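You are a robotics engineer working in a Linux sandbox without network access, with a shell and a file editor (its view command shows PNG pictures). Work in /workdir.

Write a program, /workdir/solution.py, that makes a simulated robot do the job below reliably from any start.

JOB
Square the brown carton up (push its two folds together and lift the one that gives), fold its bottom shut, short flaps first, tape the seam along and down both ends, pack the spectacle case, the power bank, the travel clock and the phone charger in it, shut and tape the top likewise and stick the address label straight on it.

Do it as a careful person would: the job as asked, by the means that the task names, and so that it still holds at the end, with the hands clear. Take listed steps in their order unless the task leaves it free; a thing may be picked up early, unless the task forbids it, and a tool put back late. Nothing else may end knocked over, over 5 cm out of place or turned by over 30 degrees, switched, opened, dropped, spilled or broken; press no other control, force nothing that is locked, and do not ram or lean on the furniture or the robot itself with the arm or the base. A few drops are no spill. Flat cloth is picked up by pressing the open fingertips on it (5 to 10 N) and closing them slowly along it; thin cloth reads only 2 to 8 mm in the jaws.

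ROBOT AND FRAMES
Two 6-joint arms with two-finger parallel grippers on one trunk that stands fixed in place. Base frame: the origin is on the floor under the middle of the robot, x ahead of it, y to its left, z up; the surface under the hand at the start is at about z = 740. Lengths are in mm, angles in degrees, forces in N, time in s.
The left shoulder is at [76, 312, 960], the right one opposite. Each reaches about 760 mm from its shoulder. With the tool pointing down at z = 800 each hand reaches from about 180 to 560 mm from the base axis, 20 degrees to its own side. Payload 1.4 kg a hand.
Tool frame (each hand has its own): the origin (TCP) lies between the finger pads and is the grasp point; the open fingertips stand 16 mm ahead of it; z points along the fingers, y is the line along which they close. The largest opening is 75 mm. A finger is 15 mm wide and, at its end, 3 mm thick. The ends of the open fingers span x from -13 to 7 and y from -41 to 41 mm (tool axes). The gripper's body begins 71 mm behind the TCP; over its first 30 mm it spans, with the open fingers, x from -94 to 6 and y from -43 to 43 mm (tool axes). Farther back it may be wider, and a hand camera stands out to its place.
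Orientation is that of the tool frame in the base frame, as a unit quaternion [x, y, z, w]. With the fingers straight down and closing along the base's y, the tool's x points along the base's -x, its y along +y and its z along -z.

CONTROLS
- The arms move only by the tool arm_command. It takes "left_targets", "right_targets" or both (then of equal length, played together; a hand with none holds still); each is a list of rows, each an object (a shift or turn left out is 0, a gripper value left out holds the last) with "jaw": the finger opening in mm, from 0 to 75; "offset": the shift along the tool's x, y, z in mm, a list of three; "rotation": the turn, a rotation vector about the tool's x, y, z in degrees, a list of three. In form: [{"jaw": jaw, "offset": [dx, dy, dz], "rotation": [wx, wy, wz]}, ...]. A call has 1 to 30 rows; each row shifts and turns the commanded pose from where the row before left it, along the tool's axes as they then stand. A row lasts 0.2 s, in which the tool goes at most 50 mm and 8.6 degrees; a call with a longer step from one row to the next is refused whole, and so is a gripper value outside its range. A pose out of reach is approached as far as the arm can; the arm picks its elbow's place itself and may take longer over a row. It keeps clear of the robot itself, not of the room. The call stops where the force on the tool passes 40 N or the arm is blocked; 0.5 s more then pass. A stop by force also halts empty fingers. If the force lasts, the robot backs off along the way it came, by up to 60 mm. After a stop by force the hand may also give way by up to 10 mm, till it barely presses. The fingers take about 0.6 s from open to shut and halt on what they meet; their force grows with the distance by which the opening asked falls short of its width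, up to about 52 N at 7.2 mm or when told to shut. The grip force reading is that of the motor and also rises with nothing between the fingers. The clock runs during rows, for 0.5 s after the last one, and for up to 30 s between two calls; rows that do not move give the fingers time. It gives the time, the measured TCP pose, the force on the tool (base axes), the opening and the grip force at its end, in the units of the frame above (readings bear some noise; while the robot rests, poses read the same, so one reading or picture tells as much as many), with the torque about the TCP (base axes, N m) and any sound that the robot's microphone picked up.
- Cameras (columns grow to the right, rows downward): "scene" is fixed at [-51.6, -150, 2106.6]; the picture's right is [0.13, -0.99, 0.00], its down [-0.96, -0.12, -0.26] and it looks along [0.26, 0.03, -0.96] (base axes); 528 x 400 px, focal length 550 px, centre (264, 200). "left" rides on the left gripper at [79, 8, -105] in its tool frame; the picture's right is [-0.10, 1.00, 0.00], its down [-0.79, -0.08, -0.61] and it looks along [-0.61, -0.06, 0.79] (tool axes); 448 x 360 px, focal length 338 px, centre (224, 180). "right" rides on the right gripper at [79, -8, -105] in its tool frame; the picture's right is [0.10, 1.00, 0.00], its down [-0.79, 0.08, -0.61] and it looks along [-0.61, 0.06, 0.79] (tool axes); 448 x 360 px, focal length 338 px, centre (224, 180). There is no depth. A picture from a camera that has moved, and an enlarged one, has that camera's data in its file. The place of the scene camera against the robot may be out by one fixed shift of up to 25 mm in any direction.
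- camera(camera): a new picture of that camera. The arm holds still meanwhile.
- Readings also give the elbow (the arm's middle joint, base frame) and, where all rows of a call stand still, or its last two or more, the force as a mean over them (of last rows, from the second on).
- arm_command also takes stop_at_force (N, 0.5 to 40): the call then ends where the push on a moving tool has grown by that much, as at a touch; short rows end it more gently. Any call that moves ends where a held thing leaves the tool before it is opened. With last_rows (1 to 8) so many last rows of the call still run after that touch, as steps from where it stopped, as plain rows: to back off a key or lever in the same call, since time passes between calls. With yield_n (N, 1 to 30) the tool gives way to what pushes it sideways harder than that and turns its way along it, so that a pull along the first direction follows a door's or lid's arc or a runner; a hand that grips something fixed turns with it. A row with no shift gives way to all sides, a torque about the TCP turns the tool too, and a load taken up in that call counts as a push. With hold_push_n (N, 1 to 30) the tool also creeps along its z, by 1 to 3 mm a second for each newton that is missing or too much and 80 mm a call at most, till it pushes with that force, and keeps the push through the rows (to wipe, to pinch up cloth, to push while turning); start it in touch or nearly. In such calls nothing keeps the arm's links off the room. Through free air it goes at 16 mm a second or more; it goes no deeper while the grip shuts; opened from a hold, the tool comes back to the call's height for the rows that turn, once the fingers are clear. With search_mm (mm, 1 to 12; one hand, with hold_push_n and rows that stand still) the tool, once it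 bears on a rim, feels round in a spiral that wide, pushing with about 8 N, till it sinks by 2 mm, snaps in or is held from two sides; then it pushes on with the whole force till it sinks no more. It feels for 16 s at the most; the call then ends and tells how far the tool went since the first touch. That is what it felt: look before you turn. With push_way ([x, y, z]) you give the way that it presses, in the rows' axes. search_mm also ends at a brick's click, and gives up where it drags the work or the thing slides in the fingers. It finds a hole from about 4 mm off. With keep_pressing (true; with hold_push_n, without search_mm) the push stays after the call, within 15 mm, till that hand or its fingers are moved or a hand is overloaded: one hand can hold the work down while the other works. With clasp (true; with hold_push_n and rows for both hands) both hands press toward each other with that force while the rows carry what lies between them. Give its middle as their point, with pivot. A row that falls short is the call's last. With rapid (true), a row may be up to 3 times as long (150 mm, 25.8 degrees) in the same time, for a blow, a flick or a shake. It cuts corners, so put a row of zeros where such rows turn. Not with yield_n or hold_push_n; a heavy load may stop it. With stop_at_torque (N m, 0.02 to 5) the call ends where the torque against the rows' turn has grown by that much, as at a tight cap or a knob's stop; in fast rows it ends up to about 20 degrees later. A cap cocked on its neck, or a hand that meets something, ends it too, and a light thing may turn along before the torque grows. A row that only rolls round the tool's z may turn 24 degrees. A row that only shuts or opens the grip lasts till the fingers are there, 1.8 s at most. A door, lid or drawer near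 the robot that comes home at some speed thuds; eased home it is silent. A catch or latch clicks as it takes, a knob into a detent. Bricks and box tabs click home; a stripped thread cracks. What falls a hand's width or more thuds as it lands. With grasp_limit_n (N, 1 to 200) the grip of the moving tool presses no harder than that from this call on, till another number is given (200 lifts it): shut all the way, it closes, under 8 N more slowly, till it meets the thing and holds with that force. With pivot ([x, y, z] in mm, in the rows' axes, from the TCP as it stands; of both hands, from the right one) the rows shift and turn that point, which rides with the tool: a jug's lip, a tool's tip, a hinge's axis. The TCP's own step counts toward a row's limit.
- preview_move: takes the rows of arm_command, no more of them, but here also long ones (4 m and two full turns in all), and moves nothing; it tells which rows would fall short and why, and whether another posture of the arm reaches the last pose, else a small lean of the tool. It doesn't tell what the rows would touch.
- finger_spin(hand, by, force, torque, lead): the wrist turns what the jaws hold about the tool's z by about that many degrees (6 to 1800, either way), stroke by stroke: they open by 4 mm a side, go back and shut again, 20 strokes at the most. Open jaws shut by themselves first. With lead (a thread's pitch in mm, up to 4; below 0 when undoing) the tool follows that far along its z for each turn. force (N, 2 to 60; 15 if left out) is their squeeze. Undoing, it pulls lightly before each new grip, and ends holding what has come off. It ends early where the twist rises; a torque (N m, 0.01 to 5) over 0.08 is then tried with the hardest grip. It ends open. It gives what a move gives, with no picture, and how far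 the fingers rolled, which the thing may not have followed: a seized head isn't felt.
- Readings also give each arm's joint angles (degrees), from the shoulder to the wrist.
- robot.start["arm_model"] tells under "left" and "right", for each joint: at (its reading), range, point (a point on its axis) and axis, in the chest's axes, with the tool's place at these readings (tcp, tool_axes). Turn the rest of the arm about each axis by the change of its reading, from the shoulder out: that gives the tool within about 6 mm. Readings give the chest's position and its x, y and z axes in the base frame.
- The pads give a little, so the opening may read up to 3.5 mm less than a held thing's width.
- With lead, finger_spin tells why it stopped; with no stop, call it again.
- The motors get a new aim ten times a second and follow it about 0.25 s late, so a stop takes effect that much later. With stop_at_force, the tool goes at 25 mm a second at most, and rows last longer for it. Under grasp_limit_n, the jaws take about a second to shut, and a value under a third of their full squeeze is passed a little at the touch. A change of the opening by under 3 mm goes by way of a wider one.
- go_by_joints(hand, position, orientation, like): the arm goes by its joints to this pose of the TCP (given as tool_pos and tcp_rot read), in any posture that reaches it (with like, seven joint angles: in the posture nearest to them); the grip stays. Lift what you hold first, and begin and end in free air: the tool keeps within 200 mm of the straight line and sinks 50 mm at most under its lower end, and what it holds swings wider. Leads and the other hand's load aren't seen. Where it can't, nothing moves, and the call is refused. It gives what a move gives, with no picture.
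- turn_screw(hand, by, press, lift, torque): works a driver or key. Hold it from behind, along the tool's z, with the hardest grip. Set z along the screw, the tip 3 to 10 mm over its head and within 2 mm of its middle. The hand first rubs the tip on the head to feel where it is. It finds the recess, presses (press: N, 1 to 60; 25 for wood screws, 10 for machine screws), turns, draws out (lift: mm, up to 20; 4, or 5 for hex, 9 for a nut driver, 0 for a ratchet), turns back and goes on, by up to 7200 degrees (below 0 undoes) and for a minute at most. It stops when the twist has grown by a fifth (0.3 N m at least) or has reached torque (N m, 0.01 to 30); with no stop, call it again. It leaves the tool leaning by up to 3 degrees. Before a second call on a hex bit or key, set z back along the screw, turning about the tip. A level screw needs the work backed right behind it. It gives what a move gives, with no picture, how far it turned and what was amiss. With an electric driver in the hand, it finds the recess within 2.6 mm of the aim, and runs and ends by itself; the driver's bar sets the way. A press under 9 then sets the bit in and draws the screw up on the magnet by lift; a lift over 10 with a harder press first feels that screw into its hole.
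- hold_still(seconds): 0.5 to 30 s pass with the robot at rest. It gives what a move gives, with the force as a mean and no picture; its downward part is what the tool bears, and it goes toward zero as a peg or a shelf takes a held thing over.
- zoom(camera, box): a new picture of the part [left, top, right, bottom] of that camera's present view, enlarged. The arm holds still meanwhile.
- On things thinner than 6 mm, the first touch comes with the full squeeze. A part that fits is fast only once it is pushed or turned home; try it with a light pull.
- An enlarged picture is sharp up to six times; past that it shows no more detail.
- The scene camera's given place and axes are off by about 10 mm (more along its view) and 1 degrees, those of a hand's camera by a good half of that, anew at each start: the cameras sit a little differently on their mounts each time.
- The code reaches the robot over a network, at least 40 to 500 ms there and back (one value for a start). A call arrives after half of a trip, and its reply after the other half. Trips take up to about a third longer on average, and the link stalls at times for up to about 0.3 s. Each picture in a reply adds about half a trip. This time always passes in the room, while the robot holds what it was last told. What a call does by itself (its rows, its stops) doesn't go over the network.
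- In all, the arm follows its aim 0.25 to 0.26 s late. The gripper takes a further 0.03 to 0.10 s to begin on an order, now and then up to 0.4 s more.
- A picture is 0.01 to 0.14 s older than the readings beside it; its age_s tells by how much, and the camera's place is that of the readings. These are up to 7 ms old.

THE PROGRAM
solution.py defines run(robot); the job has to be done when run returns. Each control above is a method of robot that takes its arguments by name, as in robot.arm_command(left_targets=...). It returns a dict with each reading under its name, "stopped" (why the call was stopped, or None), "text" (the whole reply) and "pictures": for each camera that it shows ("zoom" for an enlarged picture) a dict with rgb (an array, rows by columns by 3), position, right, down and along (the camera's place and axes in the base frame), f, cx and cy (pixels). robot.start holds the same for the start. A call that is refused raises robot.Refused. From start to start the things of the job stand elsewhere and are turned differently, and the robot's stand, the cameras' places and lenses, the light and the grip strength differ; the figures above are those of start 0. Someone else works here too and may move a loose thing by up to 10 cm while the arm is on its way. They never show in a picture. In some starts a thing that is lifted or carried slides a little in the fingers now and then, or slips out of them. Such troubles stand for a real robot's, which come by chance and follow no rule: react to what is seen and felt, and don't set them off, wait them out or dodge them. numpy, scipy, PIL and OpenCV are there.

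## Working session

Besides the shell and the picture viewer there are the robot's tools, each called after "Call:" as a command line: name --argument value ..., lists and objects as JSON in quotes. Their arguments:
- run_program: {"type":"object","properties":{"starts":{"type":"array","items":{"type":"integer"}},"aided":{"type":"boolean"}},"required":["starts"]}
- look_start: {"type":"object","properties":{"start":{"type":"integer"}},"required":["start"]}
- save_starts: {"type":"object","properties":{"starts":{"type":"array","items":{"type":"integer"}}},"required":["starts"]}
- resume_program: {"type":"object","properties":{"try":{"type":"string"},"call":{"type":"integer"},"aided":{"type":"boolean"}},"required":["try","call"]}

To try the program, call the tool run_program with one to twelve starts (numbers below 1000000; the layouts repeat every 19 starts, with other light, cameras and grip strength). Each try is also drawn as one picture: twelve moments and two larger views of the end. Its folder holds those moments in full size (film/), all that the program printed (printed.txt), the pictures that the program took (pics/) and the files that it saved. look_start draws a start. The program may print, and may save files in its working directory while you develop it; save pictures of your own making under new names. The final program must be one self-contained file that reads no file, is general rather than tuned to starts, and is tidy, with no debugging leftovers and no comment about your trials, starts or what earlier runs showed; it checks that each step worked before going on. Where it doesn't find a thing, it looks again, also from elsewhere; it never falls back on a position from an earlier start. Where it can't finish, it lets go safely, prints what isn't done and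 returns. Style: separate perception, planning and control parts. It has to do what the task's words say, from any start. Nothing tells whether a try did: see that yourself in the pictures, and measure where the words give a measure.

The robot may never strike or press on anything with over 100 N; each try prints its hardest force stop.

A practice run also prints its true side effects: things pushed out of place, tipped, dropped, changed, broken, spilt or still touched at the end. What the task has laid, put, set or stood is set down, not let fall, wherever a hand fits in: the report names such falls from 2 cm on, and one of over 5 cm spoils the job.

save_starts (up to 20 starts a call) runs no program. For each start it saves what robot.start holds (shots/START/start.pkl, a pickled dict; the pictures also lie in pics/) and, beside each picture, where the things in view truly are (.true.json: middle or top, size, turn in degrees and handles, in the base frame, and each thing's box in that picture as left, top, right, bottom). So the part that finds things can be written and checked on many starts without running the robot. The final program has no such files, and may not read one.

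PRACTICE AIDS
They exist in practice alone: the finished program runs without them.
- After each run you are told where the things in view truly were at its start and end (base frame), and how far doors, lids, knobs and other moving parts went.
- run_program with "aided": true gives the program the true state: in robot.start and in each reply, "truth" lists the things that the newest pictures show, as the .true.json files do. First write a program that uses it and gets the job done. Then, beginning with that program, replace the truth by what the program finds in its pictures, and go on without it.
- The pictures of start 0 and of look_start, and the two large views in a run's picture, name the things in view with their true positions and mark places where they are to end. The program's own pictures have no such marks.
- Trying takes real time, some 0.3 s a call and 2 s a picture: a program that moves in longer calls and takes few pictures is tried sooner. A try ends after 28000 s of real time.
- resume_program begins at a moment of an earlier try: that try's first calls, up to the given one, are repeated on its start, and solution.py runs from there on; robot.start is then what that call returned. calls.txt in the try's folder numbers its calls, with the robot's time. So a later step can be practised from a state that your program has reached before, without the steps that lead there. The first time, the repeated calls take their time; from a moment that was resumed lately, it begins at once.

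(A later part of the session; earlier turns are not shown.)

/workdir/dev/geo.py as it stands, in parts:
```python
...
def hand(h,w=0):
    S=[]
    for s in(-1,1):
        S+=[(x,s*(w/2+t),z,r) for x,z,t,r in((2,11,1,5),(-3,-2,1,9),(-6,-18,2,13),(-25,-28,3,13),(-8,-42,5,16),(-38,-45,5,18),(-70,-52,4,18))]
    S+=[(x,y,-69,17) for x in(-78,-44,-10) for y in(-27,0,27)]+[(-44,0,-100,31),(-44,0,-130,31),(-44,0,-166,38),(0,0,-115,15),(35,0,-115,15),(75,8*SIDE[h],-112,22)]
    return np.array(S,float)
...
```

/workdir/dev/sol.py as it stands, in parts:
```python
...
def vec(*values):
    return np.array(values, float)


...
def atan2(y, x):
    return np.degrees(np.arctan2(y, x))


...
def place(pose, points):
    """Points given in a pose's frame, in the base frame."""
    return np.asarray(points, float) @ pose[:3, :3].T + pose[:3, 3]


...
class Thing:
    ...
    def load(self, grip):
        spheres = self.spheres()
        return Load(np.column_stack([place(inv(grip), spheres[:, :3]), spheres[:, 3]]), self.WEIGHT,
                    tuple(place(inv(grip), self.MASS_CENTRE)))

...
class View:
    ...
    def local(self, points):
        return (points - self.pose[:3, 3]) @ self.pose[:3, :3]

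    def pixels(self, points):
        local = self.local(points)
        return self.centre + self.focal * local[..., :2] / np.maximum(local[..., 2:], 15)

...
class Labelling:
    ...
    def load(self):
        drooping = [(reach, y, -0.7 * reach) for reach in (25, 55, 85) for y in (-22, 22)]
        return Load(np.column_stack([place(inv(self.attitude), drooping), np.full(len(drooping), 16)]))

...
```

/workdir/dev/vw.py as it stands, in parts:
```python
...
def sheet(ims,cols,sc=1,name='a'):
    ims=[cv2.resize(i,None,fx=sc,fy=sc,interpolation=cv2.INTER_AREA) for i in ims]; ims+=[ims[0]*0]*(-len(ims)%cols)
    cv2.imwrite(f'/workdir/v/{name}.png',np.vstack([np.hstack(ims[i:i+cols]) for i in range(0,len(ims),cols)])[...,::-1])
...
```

```bash
cd /workdir && dev/l | sed -E 's/ (bbf|fbf):9[01]//g'; dev/py <<'EOF'
vs,T=load(glob.glob('/workdir/runs/076_start9/k_*hand.pkl')[0]); ims=[]
for v,(C,R),pose in vs:
    S=3; im=cv2.resize(np.clip(255*(v.rgb/255.)**0.6,0,255).astype(np.uint8),None,fx=S,fy=S,interpolation=cv2.INTER_CUBIC)
    for c,r in zip(C[:33],R): cv2.circle(im,tuple(((v.pixels(c)+.5)*S).astype(int).tolist()),int(S*r*v.focal/v.local(c)[2]),(0,255,0),1)
    u=(v.pixels(place(pose,(-20,0,-100)))*S); d=v.pixels(place(pose,(-20,0,0)))*S-u; M=cv2.getRotationMatrix2D(tuple(u),atan2(d[1],d[0])-90,0.75); M[:,2]+=vec(330,330)-u
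    ims.append(cv2.warpAffine(im,M,(660,660))); print(v.pose[:3,3])
sheet(ims,2)
EOF
```

```text
== runs/076_start9
# 222 tumble {middle=-23.2 short_by=0.2 x=0.4 z=-2.0 turning_x=0.0 yaw=-2.3} 0.1 pen0.0
# 224 span 234.9 [1.3 3.2 -1.6] [0.1 -0.9 -0.3] carton 329,-132,895 y-91 t91 lw:91
# 225 turned 235.3 [-1.1 3.2 -4.9] [0.6 -1.2 -0.8] carton 404,-125,907 y-91 t179 lw:91
# 226 down 235.1 [-0.2 3.2 -0.3] [0.3 -1.1 1.8] carton 405,-125,896 y-91 t180 lw:91
# 232 carton 0.8 409,-120/-0.2 c89.0 f[0 0 0 0] err [2.7 3.5 0.1] | carton 406,-125,895 y-91 t180 lw:91
# 233 tumble {middle=-17.0 short_by=-5.5 x=-5.3 z=-7.6 turning_x=-1.9 yaw=-1.8} 15.0 pen12.7
# 236 span 234.9 [-1.1 2. -3. ] [1.7 -2.1 1.6] carton 407,-124,925 y-90 t179 lw:91
# 237 turned 234.3 [-0.9 1.1 -2. ] [2.2 -2.4 -2.5] carton 478,-128,823 y-90 t97 lw:91
# 238 down 234.9 [-6.1 2.3 3.4] [-1.5 -1.8 3.2] carton 480,-126,804 y-90 t94 lw:91
# 243 carton 0.9 405,-123/0.4 c89.3 f[0 0 0 0] err [1.3 2.5 1.9] |? carton 480,-126,792 y-89 t90? lw:91
[ 371.2   28.6 1008.3]
[ 358.5   17.3 1007.3]
```

View /workdir/v/a.png

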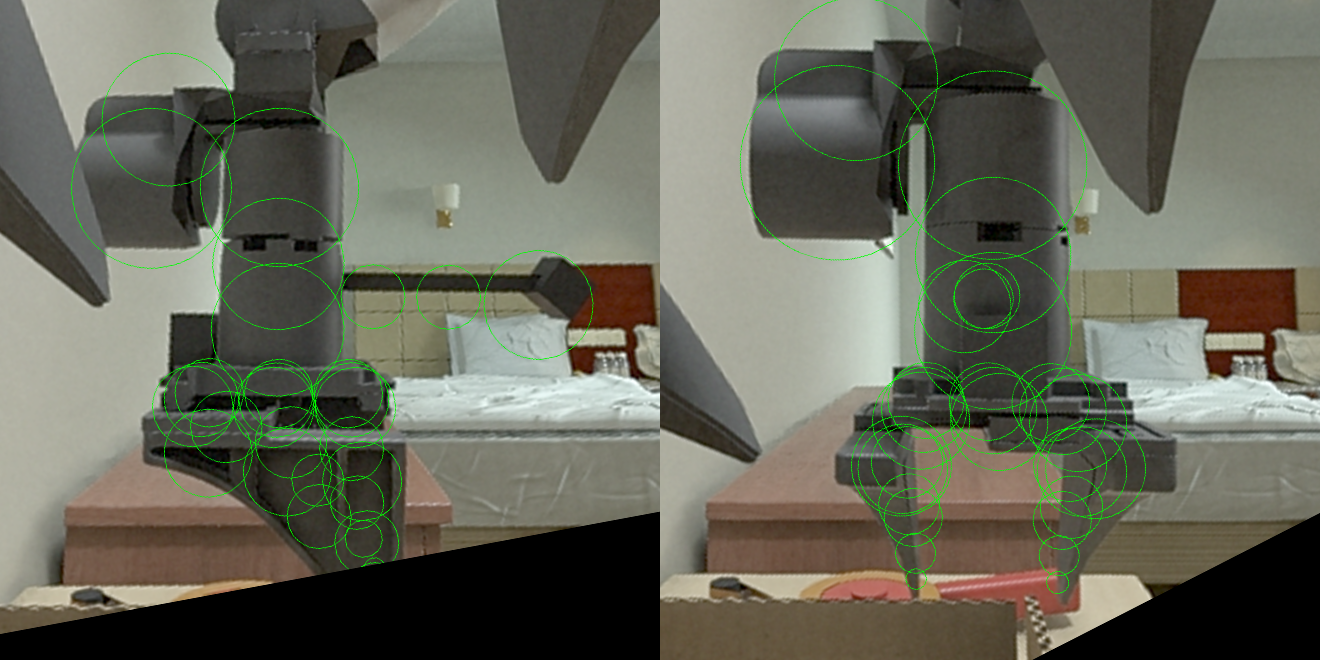

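```bash
cd /workdir && ls && wc -l src/*.py
```

```text
build.sh
dev
pics
runs
shots
solution.py
src
start0
states
v
   164 src/10_geometry.py
   188 src/20_robot.py
   157 src/30_things.py
   174 src/40_views.py
   206 src/45_finding.py
   172 src/50_planning.py
   289 src/55_movements.py
   189 src/60_control.py
   209 src/65_handling.py
   417 src/70_job.py
  2165 total
```

```bash
cd /workdir && cat src/10_geometry.py src/20_robot.py src/30_things.py
```

```text
"""Squares up a flat carton, shuts and tapes its bottom, packs it, shuts and tapes its top and labels it.

The parts, in order: geometry, models of the robot and the things, perception, planning, control, the job.
Lengths are in mm, angles in degrees, forces in N. A pose is a 4 x 4 matrix in the base frame.
"""
from dataclasses import dataclass, field, replace
from itertools import combinations, product

import cv2
import numpy as np
from numpy.linalg import inv, norm
from scipy.optimize import minimize
from scipy.sparse.csgraph import dijkstra
from scipy.spatial.distance import cdist
from scipy.spatial.transform import Rotation


class Setback(Exception):
    """A step did not work out."""


# ======================================================================================================
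# GEOMETRY
# ======================================================================================================

def vec(*values):
    return np.array(values, float)


def unit(v):
    return np.asarray(v, float) / np.maximum(norm(v, axis=-1, keepdims=True), 1e-9)


def shift(x=0.0, y=0.0, z=0.0):
    pose = np.eye(4)
    pose[:3, 3] = x, y, z
    return pose


def turn(axis, degrees):
    """Rotation about a coordinate axis; an array of angles gives an array of poses."""
    angle = np.radians(degrees)
    i, j = (axis + 1) % 3, (axis + 2) % 3
    pose = np.zeros(np.shape(angle) + (4, 4))
    pose[..., axis, axis] = pose[..., 3, 3] = 1
    pose[..., i, i] = pose[..., j, j] = np.cos(angle)
    pose[..., j, i] = np.sin(angle)
    pose[..., i, j] = -np.sin(angle)
    return pose


def rx(degrees):
    return turn(0, degrees)


def ry(degrees):
    return turn(1, degrees)


def rz(degrees):
    return turn(2, degrees)


def sin(degrees):
    return np.sin(np.radians(degrees))


def cos(degrees):
    return np.cos(np.radians(degrees))


def atan2(y, x):
    return np.degrees(np.arctan2(y, x))


def wrap(degrees, period=360):
    return (degrees + period / 2) % period - period / 2


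def spin(rotation_vector):
    pose = np.eye(4)
    pose[:3, :3] = Rotation.from_rotvec(rotation_vector, degrees=True).as_matrix()
    return pose


def spin_of(pose):
    return Rotation.from_matrix(pose[:3, :3]).as_rotvec(degrees=True)


def heading(pose):
    return atan2(pose[1, 0], pose[0, 0])


def place(pose, points):
    """Points given in a pose's frame, in the base frame."""
    return np.asarray(points, float) @ pose[:3, :3].T + pose[:3, 3]


def along(pose, x=0.0, y=0.0, z=0.0):
    """A vector given in a pose's axes, in the base axes."""
    return pose[:3, :3] @ vec(x, y, z)


def apart(a, b):
    """Distance and angle between two poses."""
    return norm(a[:3, 3] - b[:3, 3]), norm(spin_of(inv(a) @ b))


def blend(a, b, share, pivot=(0, 0, 0)):
    """The pose part of the way from a to b, with the pivot going straight."""
    pose = a @ spin(share * spin_of(inv(a) @ b))
    pose[:3, 3] += (1 - share) * place(a, pivot) + share * place(b, pivot) - place(pose, pivot)
    return pose


def facing(origin, z, x):
    """Poses at origin with their z along z and their x as near to x as can be."""
    z = unit(z)
    y = unit(np.cross(z, x))
    pose = np.zeros(z.shape[:-1] + (4, 4))
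    pose[..., :3, :] = np.stack([np.cross(y, z), y, z, np.broadcast_to(origin, z.shape)], axis=-1)
    pose[..., 3, 3] = 1
    return pose


def descend(cost, start, spread, trials, rng, enough=-np.inf):
    """Searches for a low cost by random steps that grow smaller; returns the values and their cost."""
    best, least = start, cost(start)
    for step in np.geomspace(1, 0.06, trials):
        if least < enough:
            break
        trial = best + step * spread * rng.normal(size=len(start))
        best, least = min((best, least), (trial, cost(trial)), key=lambda pair: pair[1])
    return best, least


def robust_fit(residuals, start, spread, scales):
    """Gauss-Newton steps that heed outliers less and less. `residuals` gives the errors and their weights."""
    values = start
    for scale in scales:
        errors, weights = residuals(values)
        slopes = np.column_stack([residuals(values + step)[0] - errors for step in 1e-3 * np.eye(len(start))]) / 1e-3
        weights = weights / (1 + (errors / scale) ** 2 / 2) ** 2 / max(scale / 2, 1) ** 2
        values = values - np.linalg.solve(slopes.T * weights @ slopes + np.diag(spread ** -2),
                                          slopes.T @ (weights * errors) + (values - start) / spread ** 2)
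    return values


CUBE = np.array(list(product((-1, 1), repeat=3)), float)


@dataclass
class Box:
    pose: np.ndarray
    half: np.ndarray

    def corners(self):
        return place(self.pose, CUBE * self.half)

    def distance(self, points):
        beyond = np.abs((points - self.pose[:3, 3]) @ self.pose[:3, :3]) - self.half
        return norm(np.maximum(beyond, 0), axis=-1) + np.minimum(beyond.max(axis=-1), 0)


# ======================================================================================================
# MODEL OF THE ROBOT
# ======================================================================================================

TABLE = 740.0
DOWN = ry(180)                          # tool straight down, closing along the base's y
TIP = vec(2, 0, 16)                     # the end of the shut fingers, in the tool frame
OPEN = 75.0
FLANGE = ry(90) @ shift(44, 0, 166.3)   # from the last joint to the tool
UPPER_ARM, FOREARM, FOREARM_RISE, WRIST_LINK = 264.0, 245.0, 60.0, 74.0
JOINT_RANGE = np.array([[-148, -88, 24, -88, 2, -118], [173, 118, 175, 88, 178, 118]], float)
STIFFNESS = np.radians([80, 80, 80, 10, 10, 10])        # N m for each degree that a joint lags its command
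FRICTION = vec(0.3, 0.83, 0.48, 0.35, 0.42, 0.42)       # degrees of lag before a joint moves
FLEX = vec(0.06, 0.06, 0.06, 0.33, 0.2, 0.2)            # degrees for each N m, unseen by the motors
PLAY = vec(0.15, 0.25, 0.12, 0.1, 0.13, 0)              # degrees, taken up on the side of the load
LINK_WEIGHTS = ((1, (0, 0, 132), 12.2), (2, (122, 0, 30), 8.3), (3, (37, 0, 0), 4.5),
                (4, (0, 0, 0), 3.4), (5, (85, 0, 0), 7.4))
DECK = Box(shift(-40, 0, 819), vec(200, 455, 36))
ROBOT_BODY = [DECK, Box(shift(0, 0, 1130), vec(70, 70, 280)), Box(shift(10, 0, 1450), vec(100, 150, 110)),
              *[Box(shift(60, y, 905), vec(55, 55, 55)) for y in (300, -300)]]


def link_frames(side, joints):
    """The frames of the six joints and of the tool; side is 1 for the left arm and -1 for the right."""
    q = np.moveaxis(np.asarray(joints, float), -1, 0)
    frames = [shift(60, 300 * side, 960) @ rz(-side * q[0])]
    for step in (shift(20) @ ry(q[1]), shift(z=UPPER_ARM) @ ry(q[2] - 90),
                 shift(FOREARM, 0, FOREARM_RISE) @ ry(q[3]), shift(WRIST_LINK) @ rz(side * (q[4] - 90)),
                 rx(-side * q[5]), FLANGE):
        frames.append(frames[-1] @ step)
    return frames


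def joints_for(side, tool):
    """Inverse kinematics. A pose beyond reach comes out with the elbow past its range."""
    hand = shift(-60, -300 * side, -960) @ tool @ inv(FLANGE)
    azimuth = atan2(hand[..., 1, 3], hand[..., 0, 3])
    hand = rz(-azimuth) @ hand
    swing = np.degrees(np.arcsin(np.clip(hand[..., 1, 0], -1, 1)))
    pitch = wrap(atan2(-hand[..., 2, 0], hand[..., 0, 0]) - 60) + 60
    rolled = rz(-swing) @ ry(-pitch) @ hand
    out = hand[..., 0, 3] - 20 - WRIST_LINK * cos(pitch)
    up = hand[..., 2, 3] + WRIST_LINK * sin(pitch)
    lower = np.hypot(FOREARM, FOREARM_RISE)
    stretch = (out ** 2 + up ** 2 - UPPER_ARM ** 2 - lower ** 2) / (2 * UPPER_ARM * lower)
    bend = np.degrees(np.arccos(np.clip(stretch, -1, 1))) - 60 * np.maximum(stretch - 1, 0)
    shoulder = atan2(out, up) - atan2(lower * sin(bend), UPPER_ARM + lower * cos(bend))
    elbow = bend + atan2(FOREARM_RISE, FOREARM)
    return np.stack([-side * azimuth, shoulder, elbow, pitch - shoulder - elbow + 90, 90 + side * swing,
                     -side * atan2(rolled[..., 2, 1], rolled[..., 1, 1])], axis=-1)


def levers(side, frames, point):
    """The torque on each joint for a unit force at a point along each base axis (6 x 3, in m)."""
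    axes = [sign * frame[..., :3, column] for frame, column, sign
            in zip(frames, (2, 1, 1, 1, 2, 0), (-side, 1, 1, 1, side, -side))]
    arms = [point - frame[..., :3, 3] for frame in frames[:6]]
    return np.cross(np.stack(axes, axis=-2), np.stack(arms, axis=-2)) / 1000


def gravity_torques(side, joints):
    frames = link_frames(side, joints)
    return sum(-weight * levers(side, frames, frames[link][..., :3, :] @ vec(*centre, 1))[..., 2]
               * (np.arange(6) <= link) for link, centre, weight in LINK_WEIGHTS)


def sag(side, joints, effort=0.0):
    """How far the links lie from the motors' readings, under their weight and the motors' further effort."""
    torques = gravity_torques(side, joints) - effort
    return FLEX * torques + PLAY * np.tanh(torques / 0.05)


def hand_spheres(side, jaw):
    """Spheres (x, y, z, radius) in the tool frame that fill the hand, from the fingertips back."""
    fingers = [(x, sign * (jaw / 2 + out), z, radius) for x, z, out, radius
               in ((2, 11, 1, 5), (-3, -2, 1, 9), (-6, -18, 2, 13), (-25, -28, 3, 13), (-8, -42, 5, 16),
                   (-38, -45, 5, 18), (-70, -52, 4, 18)) for sign in (-1, 1)]
    body = [(x, y, -69, 17) for x in (-78, -44, -10) for y in (-27, 0, 27)]
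    wrist = [(-44, 0, -100, 31), (-44, 0, -130, 31), (-44, 0, -166, 38)]
    camera = [(0, 0, -115, 15), (35, 0, -115, 15), (79, 8 * side, -112, 26)]
    return np.array(fingers + body + wrist + camera, float)


UPPER_ARM_SPHERES = np.array([(0, 0, z, 40) for z in np.linspace(UPPER_ARM, 0, 7)])
FOREARM_SPHERES = np.array([(x, -11, FOREARM_RISE + 9, radius) for x, radius
                            in zip(np.linspace(24, FOREARM, 7), (57, 48, 40, 35, 35, 40, 48))])
WRIST_SPHERES = np.array([(40, 0, 55, 33), (WRIST_LINK, 0, 62, 39)], float)


@dataclass
class Load:
    """What a hand carries, in the tool frame."""
    spheres: np.ndarray = field(default_factory=lambda: np.zeros((0, 4)))
    weight: float = 0.0
    centre: tuple = (0, 0, 0)


@dataclass
class Aim:
    """Where a tool is to be, with which opening, and the force that its point `at` is to exert."""
    pose: np.ndarray
    jaw: float = None
    force: tuple = (0, 0, 0)
    at: tuple = tuple(TIP)

    def moved(self, by):
        return replace(self, pose=shift(*by) @ self.pose)

    def pressing(self, force):
        return replace(self, force=force)

    def towards(self, other, share):
        force = (1 - share) * vec(*self.force) + share * vec(*other.force)
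        return replace(other, pose=blend(self.pose, other.pose, share, other.at), force=force)


class Arm:
    """One arm: its calibration and its present state. Joint angles are the true ones unless called `read`."""

    def __init__(self, name, side):
        self.name, self.side = name, side
        self.offsets = np.zeros(6)      # true joint angles less their readings
        self.base = np.eye(4)           # true place of the arm against its drawing
        self.mount = np.eye(4)          # the hand camera in the tool frame, as the robot gives it
        self.mount_error = np.eye(4)    # the true camera against that
        self.table_tint = np.zeros(3)   # the colour in which that camera sees the table
        self.load = Load()
        self.read = np.zeros(6)
        self.command = np.zeros(6)      # the joint angles last asked of the motors
        self.effort = np.zeros(6)       # torques asked for beyond the arm's own weight
        self.width = OPEN

    @property
    def joints(self):
        return self.read + self.offsets + sag(self.side, self.read, self.effort)

    @property
    def pose(self):
        return self.tool(self.joints)

    @property
    def camera(self):
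        return self.mount @ self.mount_error

    def mount_in(self, picture):
        """The camera's mount by a picture's data, which also makes up for the rounding of the joint readings."""
        return inv(link_frames(self.side, self.read)[-1]) @ facing(picture['position'], picture['along'], picture['right'])

    @property
    def tip(self):
        return place(self.pose, TIP)

    def tool(self, joints):
        return self.base @ link_frames(self.side, joints)[-1]

    def solve(self, pose):
        return joints_for(self.side, inv(self.base) @ pose)

    def margin(self, joints):
        """Degrees left to the nearest joint limit."""
        read = joints - self.offsets
        return np.minimum(read - JOINT_RANGE[0], JOINT_RANGE[1] - read).min(axis=-1)

    def levers(self, joints, point):
        frames = link_frames(self.side, joints)
        return levers(self.side, frames, (frames[-1] @ vec(*point, 1))[..., :3])

    def effort_for(self, joints, force, at):
        """The torques that bear the load and exert a force at a point of the tool."""
        pushing = np.einsum('...ij,...j->...i', self.levers(joints, at), np.asarray(force, float))
        return pushing + self.levers(joints, self.load.centre)[..., 2] * self.load.weight

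    def commands_for(self, joints, effort):
        """What to ask of the soft joints for them to stand at these angles and exert these torques."""
        return joints - self.offsets - sag(self.side, joints, effort) + effort / STIFFNESS

    def spheres(self, joints, jaw=None, as_read=False):
        """Centres and radii of the spheres that fill the hand, its load, the wrist, forearm and upper arm."""
        frames = link_frames(self.side, joints)
        hand = np.vstack([hand_spheres(self.side, self.width if jaw is None else jaw), self.load.spheres])
        parts = ((frames[6], hand), (frames[3], WRIST_SPHERES), (frames[2], FOREARM_SPHERES),
                 (frames[1], UPPER_ARM_SPHERES))
        centres = [own[:, :3] @ np.swapaxes(frame[..., :3, :3], -1, -2) + frame[..., None, :3, 3]
                   for frame, own in parts]
        return (np.concatenate(centres, axis=-2) + (0 if as_read else self.base[:3, 3]),
                np.concatenate([own[:, 3] for _, own in parts]))


# ======================================================================================================
# MODELS OF THE THINGS
# ======================================================================================================

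def rounded_block(length, width, low, high, radius, bevel=0.0, centre=(0, 0)):
    """The corners of a block with rounded upright edges and a bevelled top and bottom."""
    angles = np.arange(0, 360, 22.5) + 11.25
    rim = np.column_stack([cos(angles), sin(angles)])
    core = np.sign(rim) * (vec(length, width) / 2 - radius) + centre
    layers = {(low, bevel), (low + bevel, 0), (high - bevel, 0), (high, bevel)}
    return np.vstack([np.column_stack([core + (radius - inset) * 1.01 * rim, np.full(len(rim), z)])
                      for z, inset in layers])


class Thing:
    """A rigid thing on the table. Its frame is on the table top, with x along its length."""

    WEIGHT, MASS_CENTRE = 1.0, (0, 0, 0)

    def __init__(self, name, colours, parts, symmetry=180):
        self.name, self.colours, self.parts, self.symmetry = name, colours, parts, symmetry
        self.pose = None
        self.low, self.high = np.vstack(parts).min(axis=0), np.vstack(parts).max(axis=0)
        self.size = self.high - self.low
        self.width, self.jaw = self.size[1], OPEN       # where it is gripped, and the opening for that

    def spheres(self):
        radius = self.size[2] / 2
        x, y = self.size[:2] / 2 - radius
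        return np.array([(a, b, radius, radius) for a in np.linspace(-x, x, int(x / 15) + 2) for b in (-y, y)])

    def load(self, grip):
        spheres = self.spheres()
        return Load(np.column_stack([place(inv(grip), spheres[:, :3]), spheres[:, 3]]), self.WEIGHT,
                    tuple(place(inv(grip), self.MASS_CENTRE)))

    def solids(self, pose=None):
        return [place(self.pose if pose is None else pose, part) for part in self.parts]

    def boxes(self, pose=None):
        return [Box((self.pose if pose is None else pose) @ shift(*(part.min(axis=0) + part.max(axis=0)) / 2),
                    np.ptp(part, axis=0) / 2) for part in self.parts]


def on_table(x, y, yaw=0.0):
    return shift(x, y, TABLE) @ rz(yaw)


def goods():
    """The things to pack, in the order in which they go in."""
    return [Thing('spectacle case', ('wine',), [rounded_block(135, 52, 0, 34, 18, 7)]),
            Thing('power bank', ('blue',), [rounded_block(92, 52, 0, 23, 6, 2)]),
            Thing('travel clock', ('green',), [rounded_block(54, 54, 0, 26, 8, 2)], 90),
            Thing('phone charger', ('white', 'grey'), [rounded_block(48, 42, 0, 28, 5, 2)])]


class Feeder(Thing):
    """The label feeder, known by the white label that lies on it. Its frame is under the middle of the label."""

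    LABEL = vec(114, 76, 75)    # the label's length and width, and its height over the table

    def __init__(self):
        length, width, height = self.LABEL
        super().__init__('address label', ('white', 'grey'), [rounded_block(length, width, height - 0.5, height, 2)])

    def boxes(self, pose=None):
        pose = self.pose if pose is None else pose
        return [Box(pose @ shift(26, 0, 37), vec(60, 60, 38)), *super().boxes(pose)]


class Gun(Thing):
    """The tape gun, which lies on its side. Its frame is under the roller, with x from the handle to the roller."""

    MIDDLE = 29.0       # the height of its middle plane as it lies
    ROLLER_RADIUS = 12.0
    JAW = 56.0
    ROLL = (-106, 60)
    WEIGHT, MASS_CENTRE = 3.7, (-125, 48, MIDDLE)
    SPHERES = vec(0, 0, MIDDLE, 0) + ([(0, 0, z, 13) for z in (-15, 0, 15)] + [(-35, 15, 0, 26), (-160, 65, -20, 15)]
                                      + [(-106 + 27 * cos(a), 60 + 27 * sin(a), 0, 32) for a in range(0, 360, 60)]
                                      + [(x, 30, 0, 17) for x in range(-170, -296, -22)])

    def __init__(self):
        hub = rounded_block(74, 74, 55, 56, 37, centre=self.ROLL)
        handle = place(shift(-230, 29.5) @ rz(2.2), rounded_block(130, 24, 13, 45, 5, 4))
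        super().__init__('tape gun', ('red',), [hub, handle], 360)
        self.width, self.jaw = 24.0, self.JAW

    def spheres(self):
        return self.SPHERES

    def boxes(self, pose=None):
        pose = self.pose if pose is None else pose
        roll = [Box(pose @ shift(*self.ROLL, 28) @ rz(angle), vec(52, 22, 28)) for angle in range(0, 180, 45)]
        return roll + [Box(pose @ shift(-25, 10, 28), vec(38, 23, 28)), super().boxes(pose)[1]]


LENGTH, WIDTH, CARD = 220.0, 150.0, 3.4         # inside the carton, and the thickness of its card
LONG_WALL, SHORT_WALL, FLAP, TUBE = 101.0, 93.0, 75.0, 252.0
NEAR, FAR, LEFT, RIGHT = range(4)


@dataclass
class Carton:
    """The carton. Its frame is in the middle of its walls, with y along it and z towards the end being worked on."""
    x: float
    y: float
    yaw: float = 0.0
    corner: float = 2.0             # the angle between its walls, 90 when square
    flaps: tuple = (0, 0, 0, 0)     # how far the near, far, left and right flap of that end are folded in
    lying: bool = True              # that end is towards the robot; else it is up
    other_end_shut: bool = False
    name = 'carton'

    @property
    def pose(self):
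        standing = LONG_WALL / 2 + CARD if self.other_end_shut else TUBE / 2
        height = CARD + WIDTH / 2 * sin(self.corner) if self.lying else standing
        return on_table(self.x, self.y, self.yaw) @ shift(z=height) @ ry(-90 * self.lying)

    @property
    def top(self):
        """The frame in the middle of the shut end's outer face."""
        return self.pose @ shift(z=LONG_WALL / 2 + CARD / 2)

    def wall(self, which):
        """A wall's frame, with x pointing out and z as the carton's, and the wall's length and height."""
        across = vec(sin(self.corner), -cos(self.corner), 0) * WIDTH / 2
        if which in (NEAR, FAR):
            return self.pose @ rz(180 * (which == NEAR)) @ shift(*across) @ shift(CARD / 2), LENGTH, LONG_WALL
        end = rz(180 * (which == RIGHT)) @ shift(y=LENGTH / 2) @ rz(self.corner) @ shift(CARD / 2)
        return self.pose @ end, WIDTH, SHORT_WALL

    def flap(self, which, angle):
        """A flap's frame in the middle of its hinge, with z along the flap and x out of its outer face."""
        wall, _, height = self.wall(which)
        return wall @ shift(z=height / 2) @ ry(-angle)

    def wall_boxes(self):
        """The walls, with the flaps of the other end while these stand open."""
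        below = CARD if self.other_end_shut else FLAP
        return [Box(wall @ shift(z=-below / 2), vec(CARD, length + CARD, height + below) / 2)
                for wall, length, height in map(self.wall, range(4))]

    def flap_boxes(self):
        return [Box(self.flap(which, angle) @ shift(z=FLAP / 2), vec(CARD, self.wall(which)[1] - CARD, FLAP) / 2)
                for which, angle in enumerate(self.flaps)]

    def boxes(self):
        return self.wall_boxes() + self.flap_boxes()

    def solids(self):
        flaps = [box.corners() for box in self.flap_boxes()]
        body = [box.corners() for box in self.wall_boxes()]
        return [np.vstack(body + flaps)] if np.ptp(self.flaps) < 8 else [np.vstack(body)] + flaps
```

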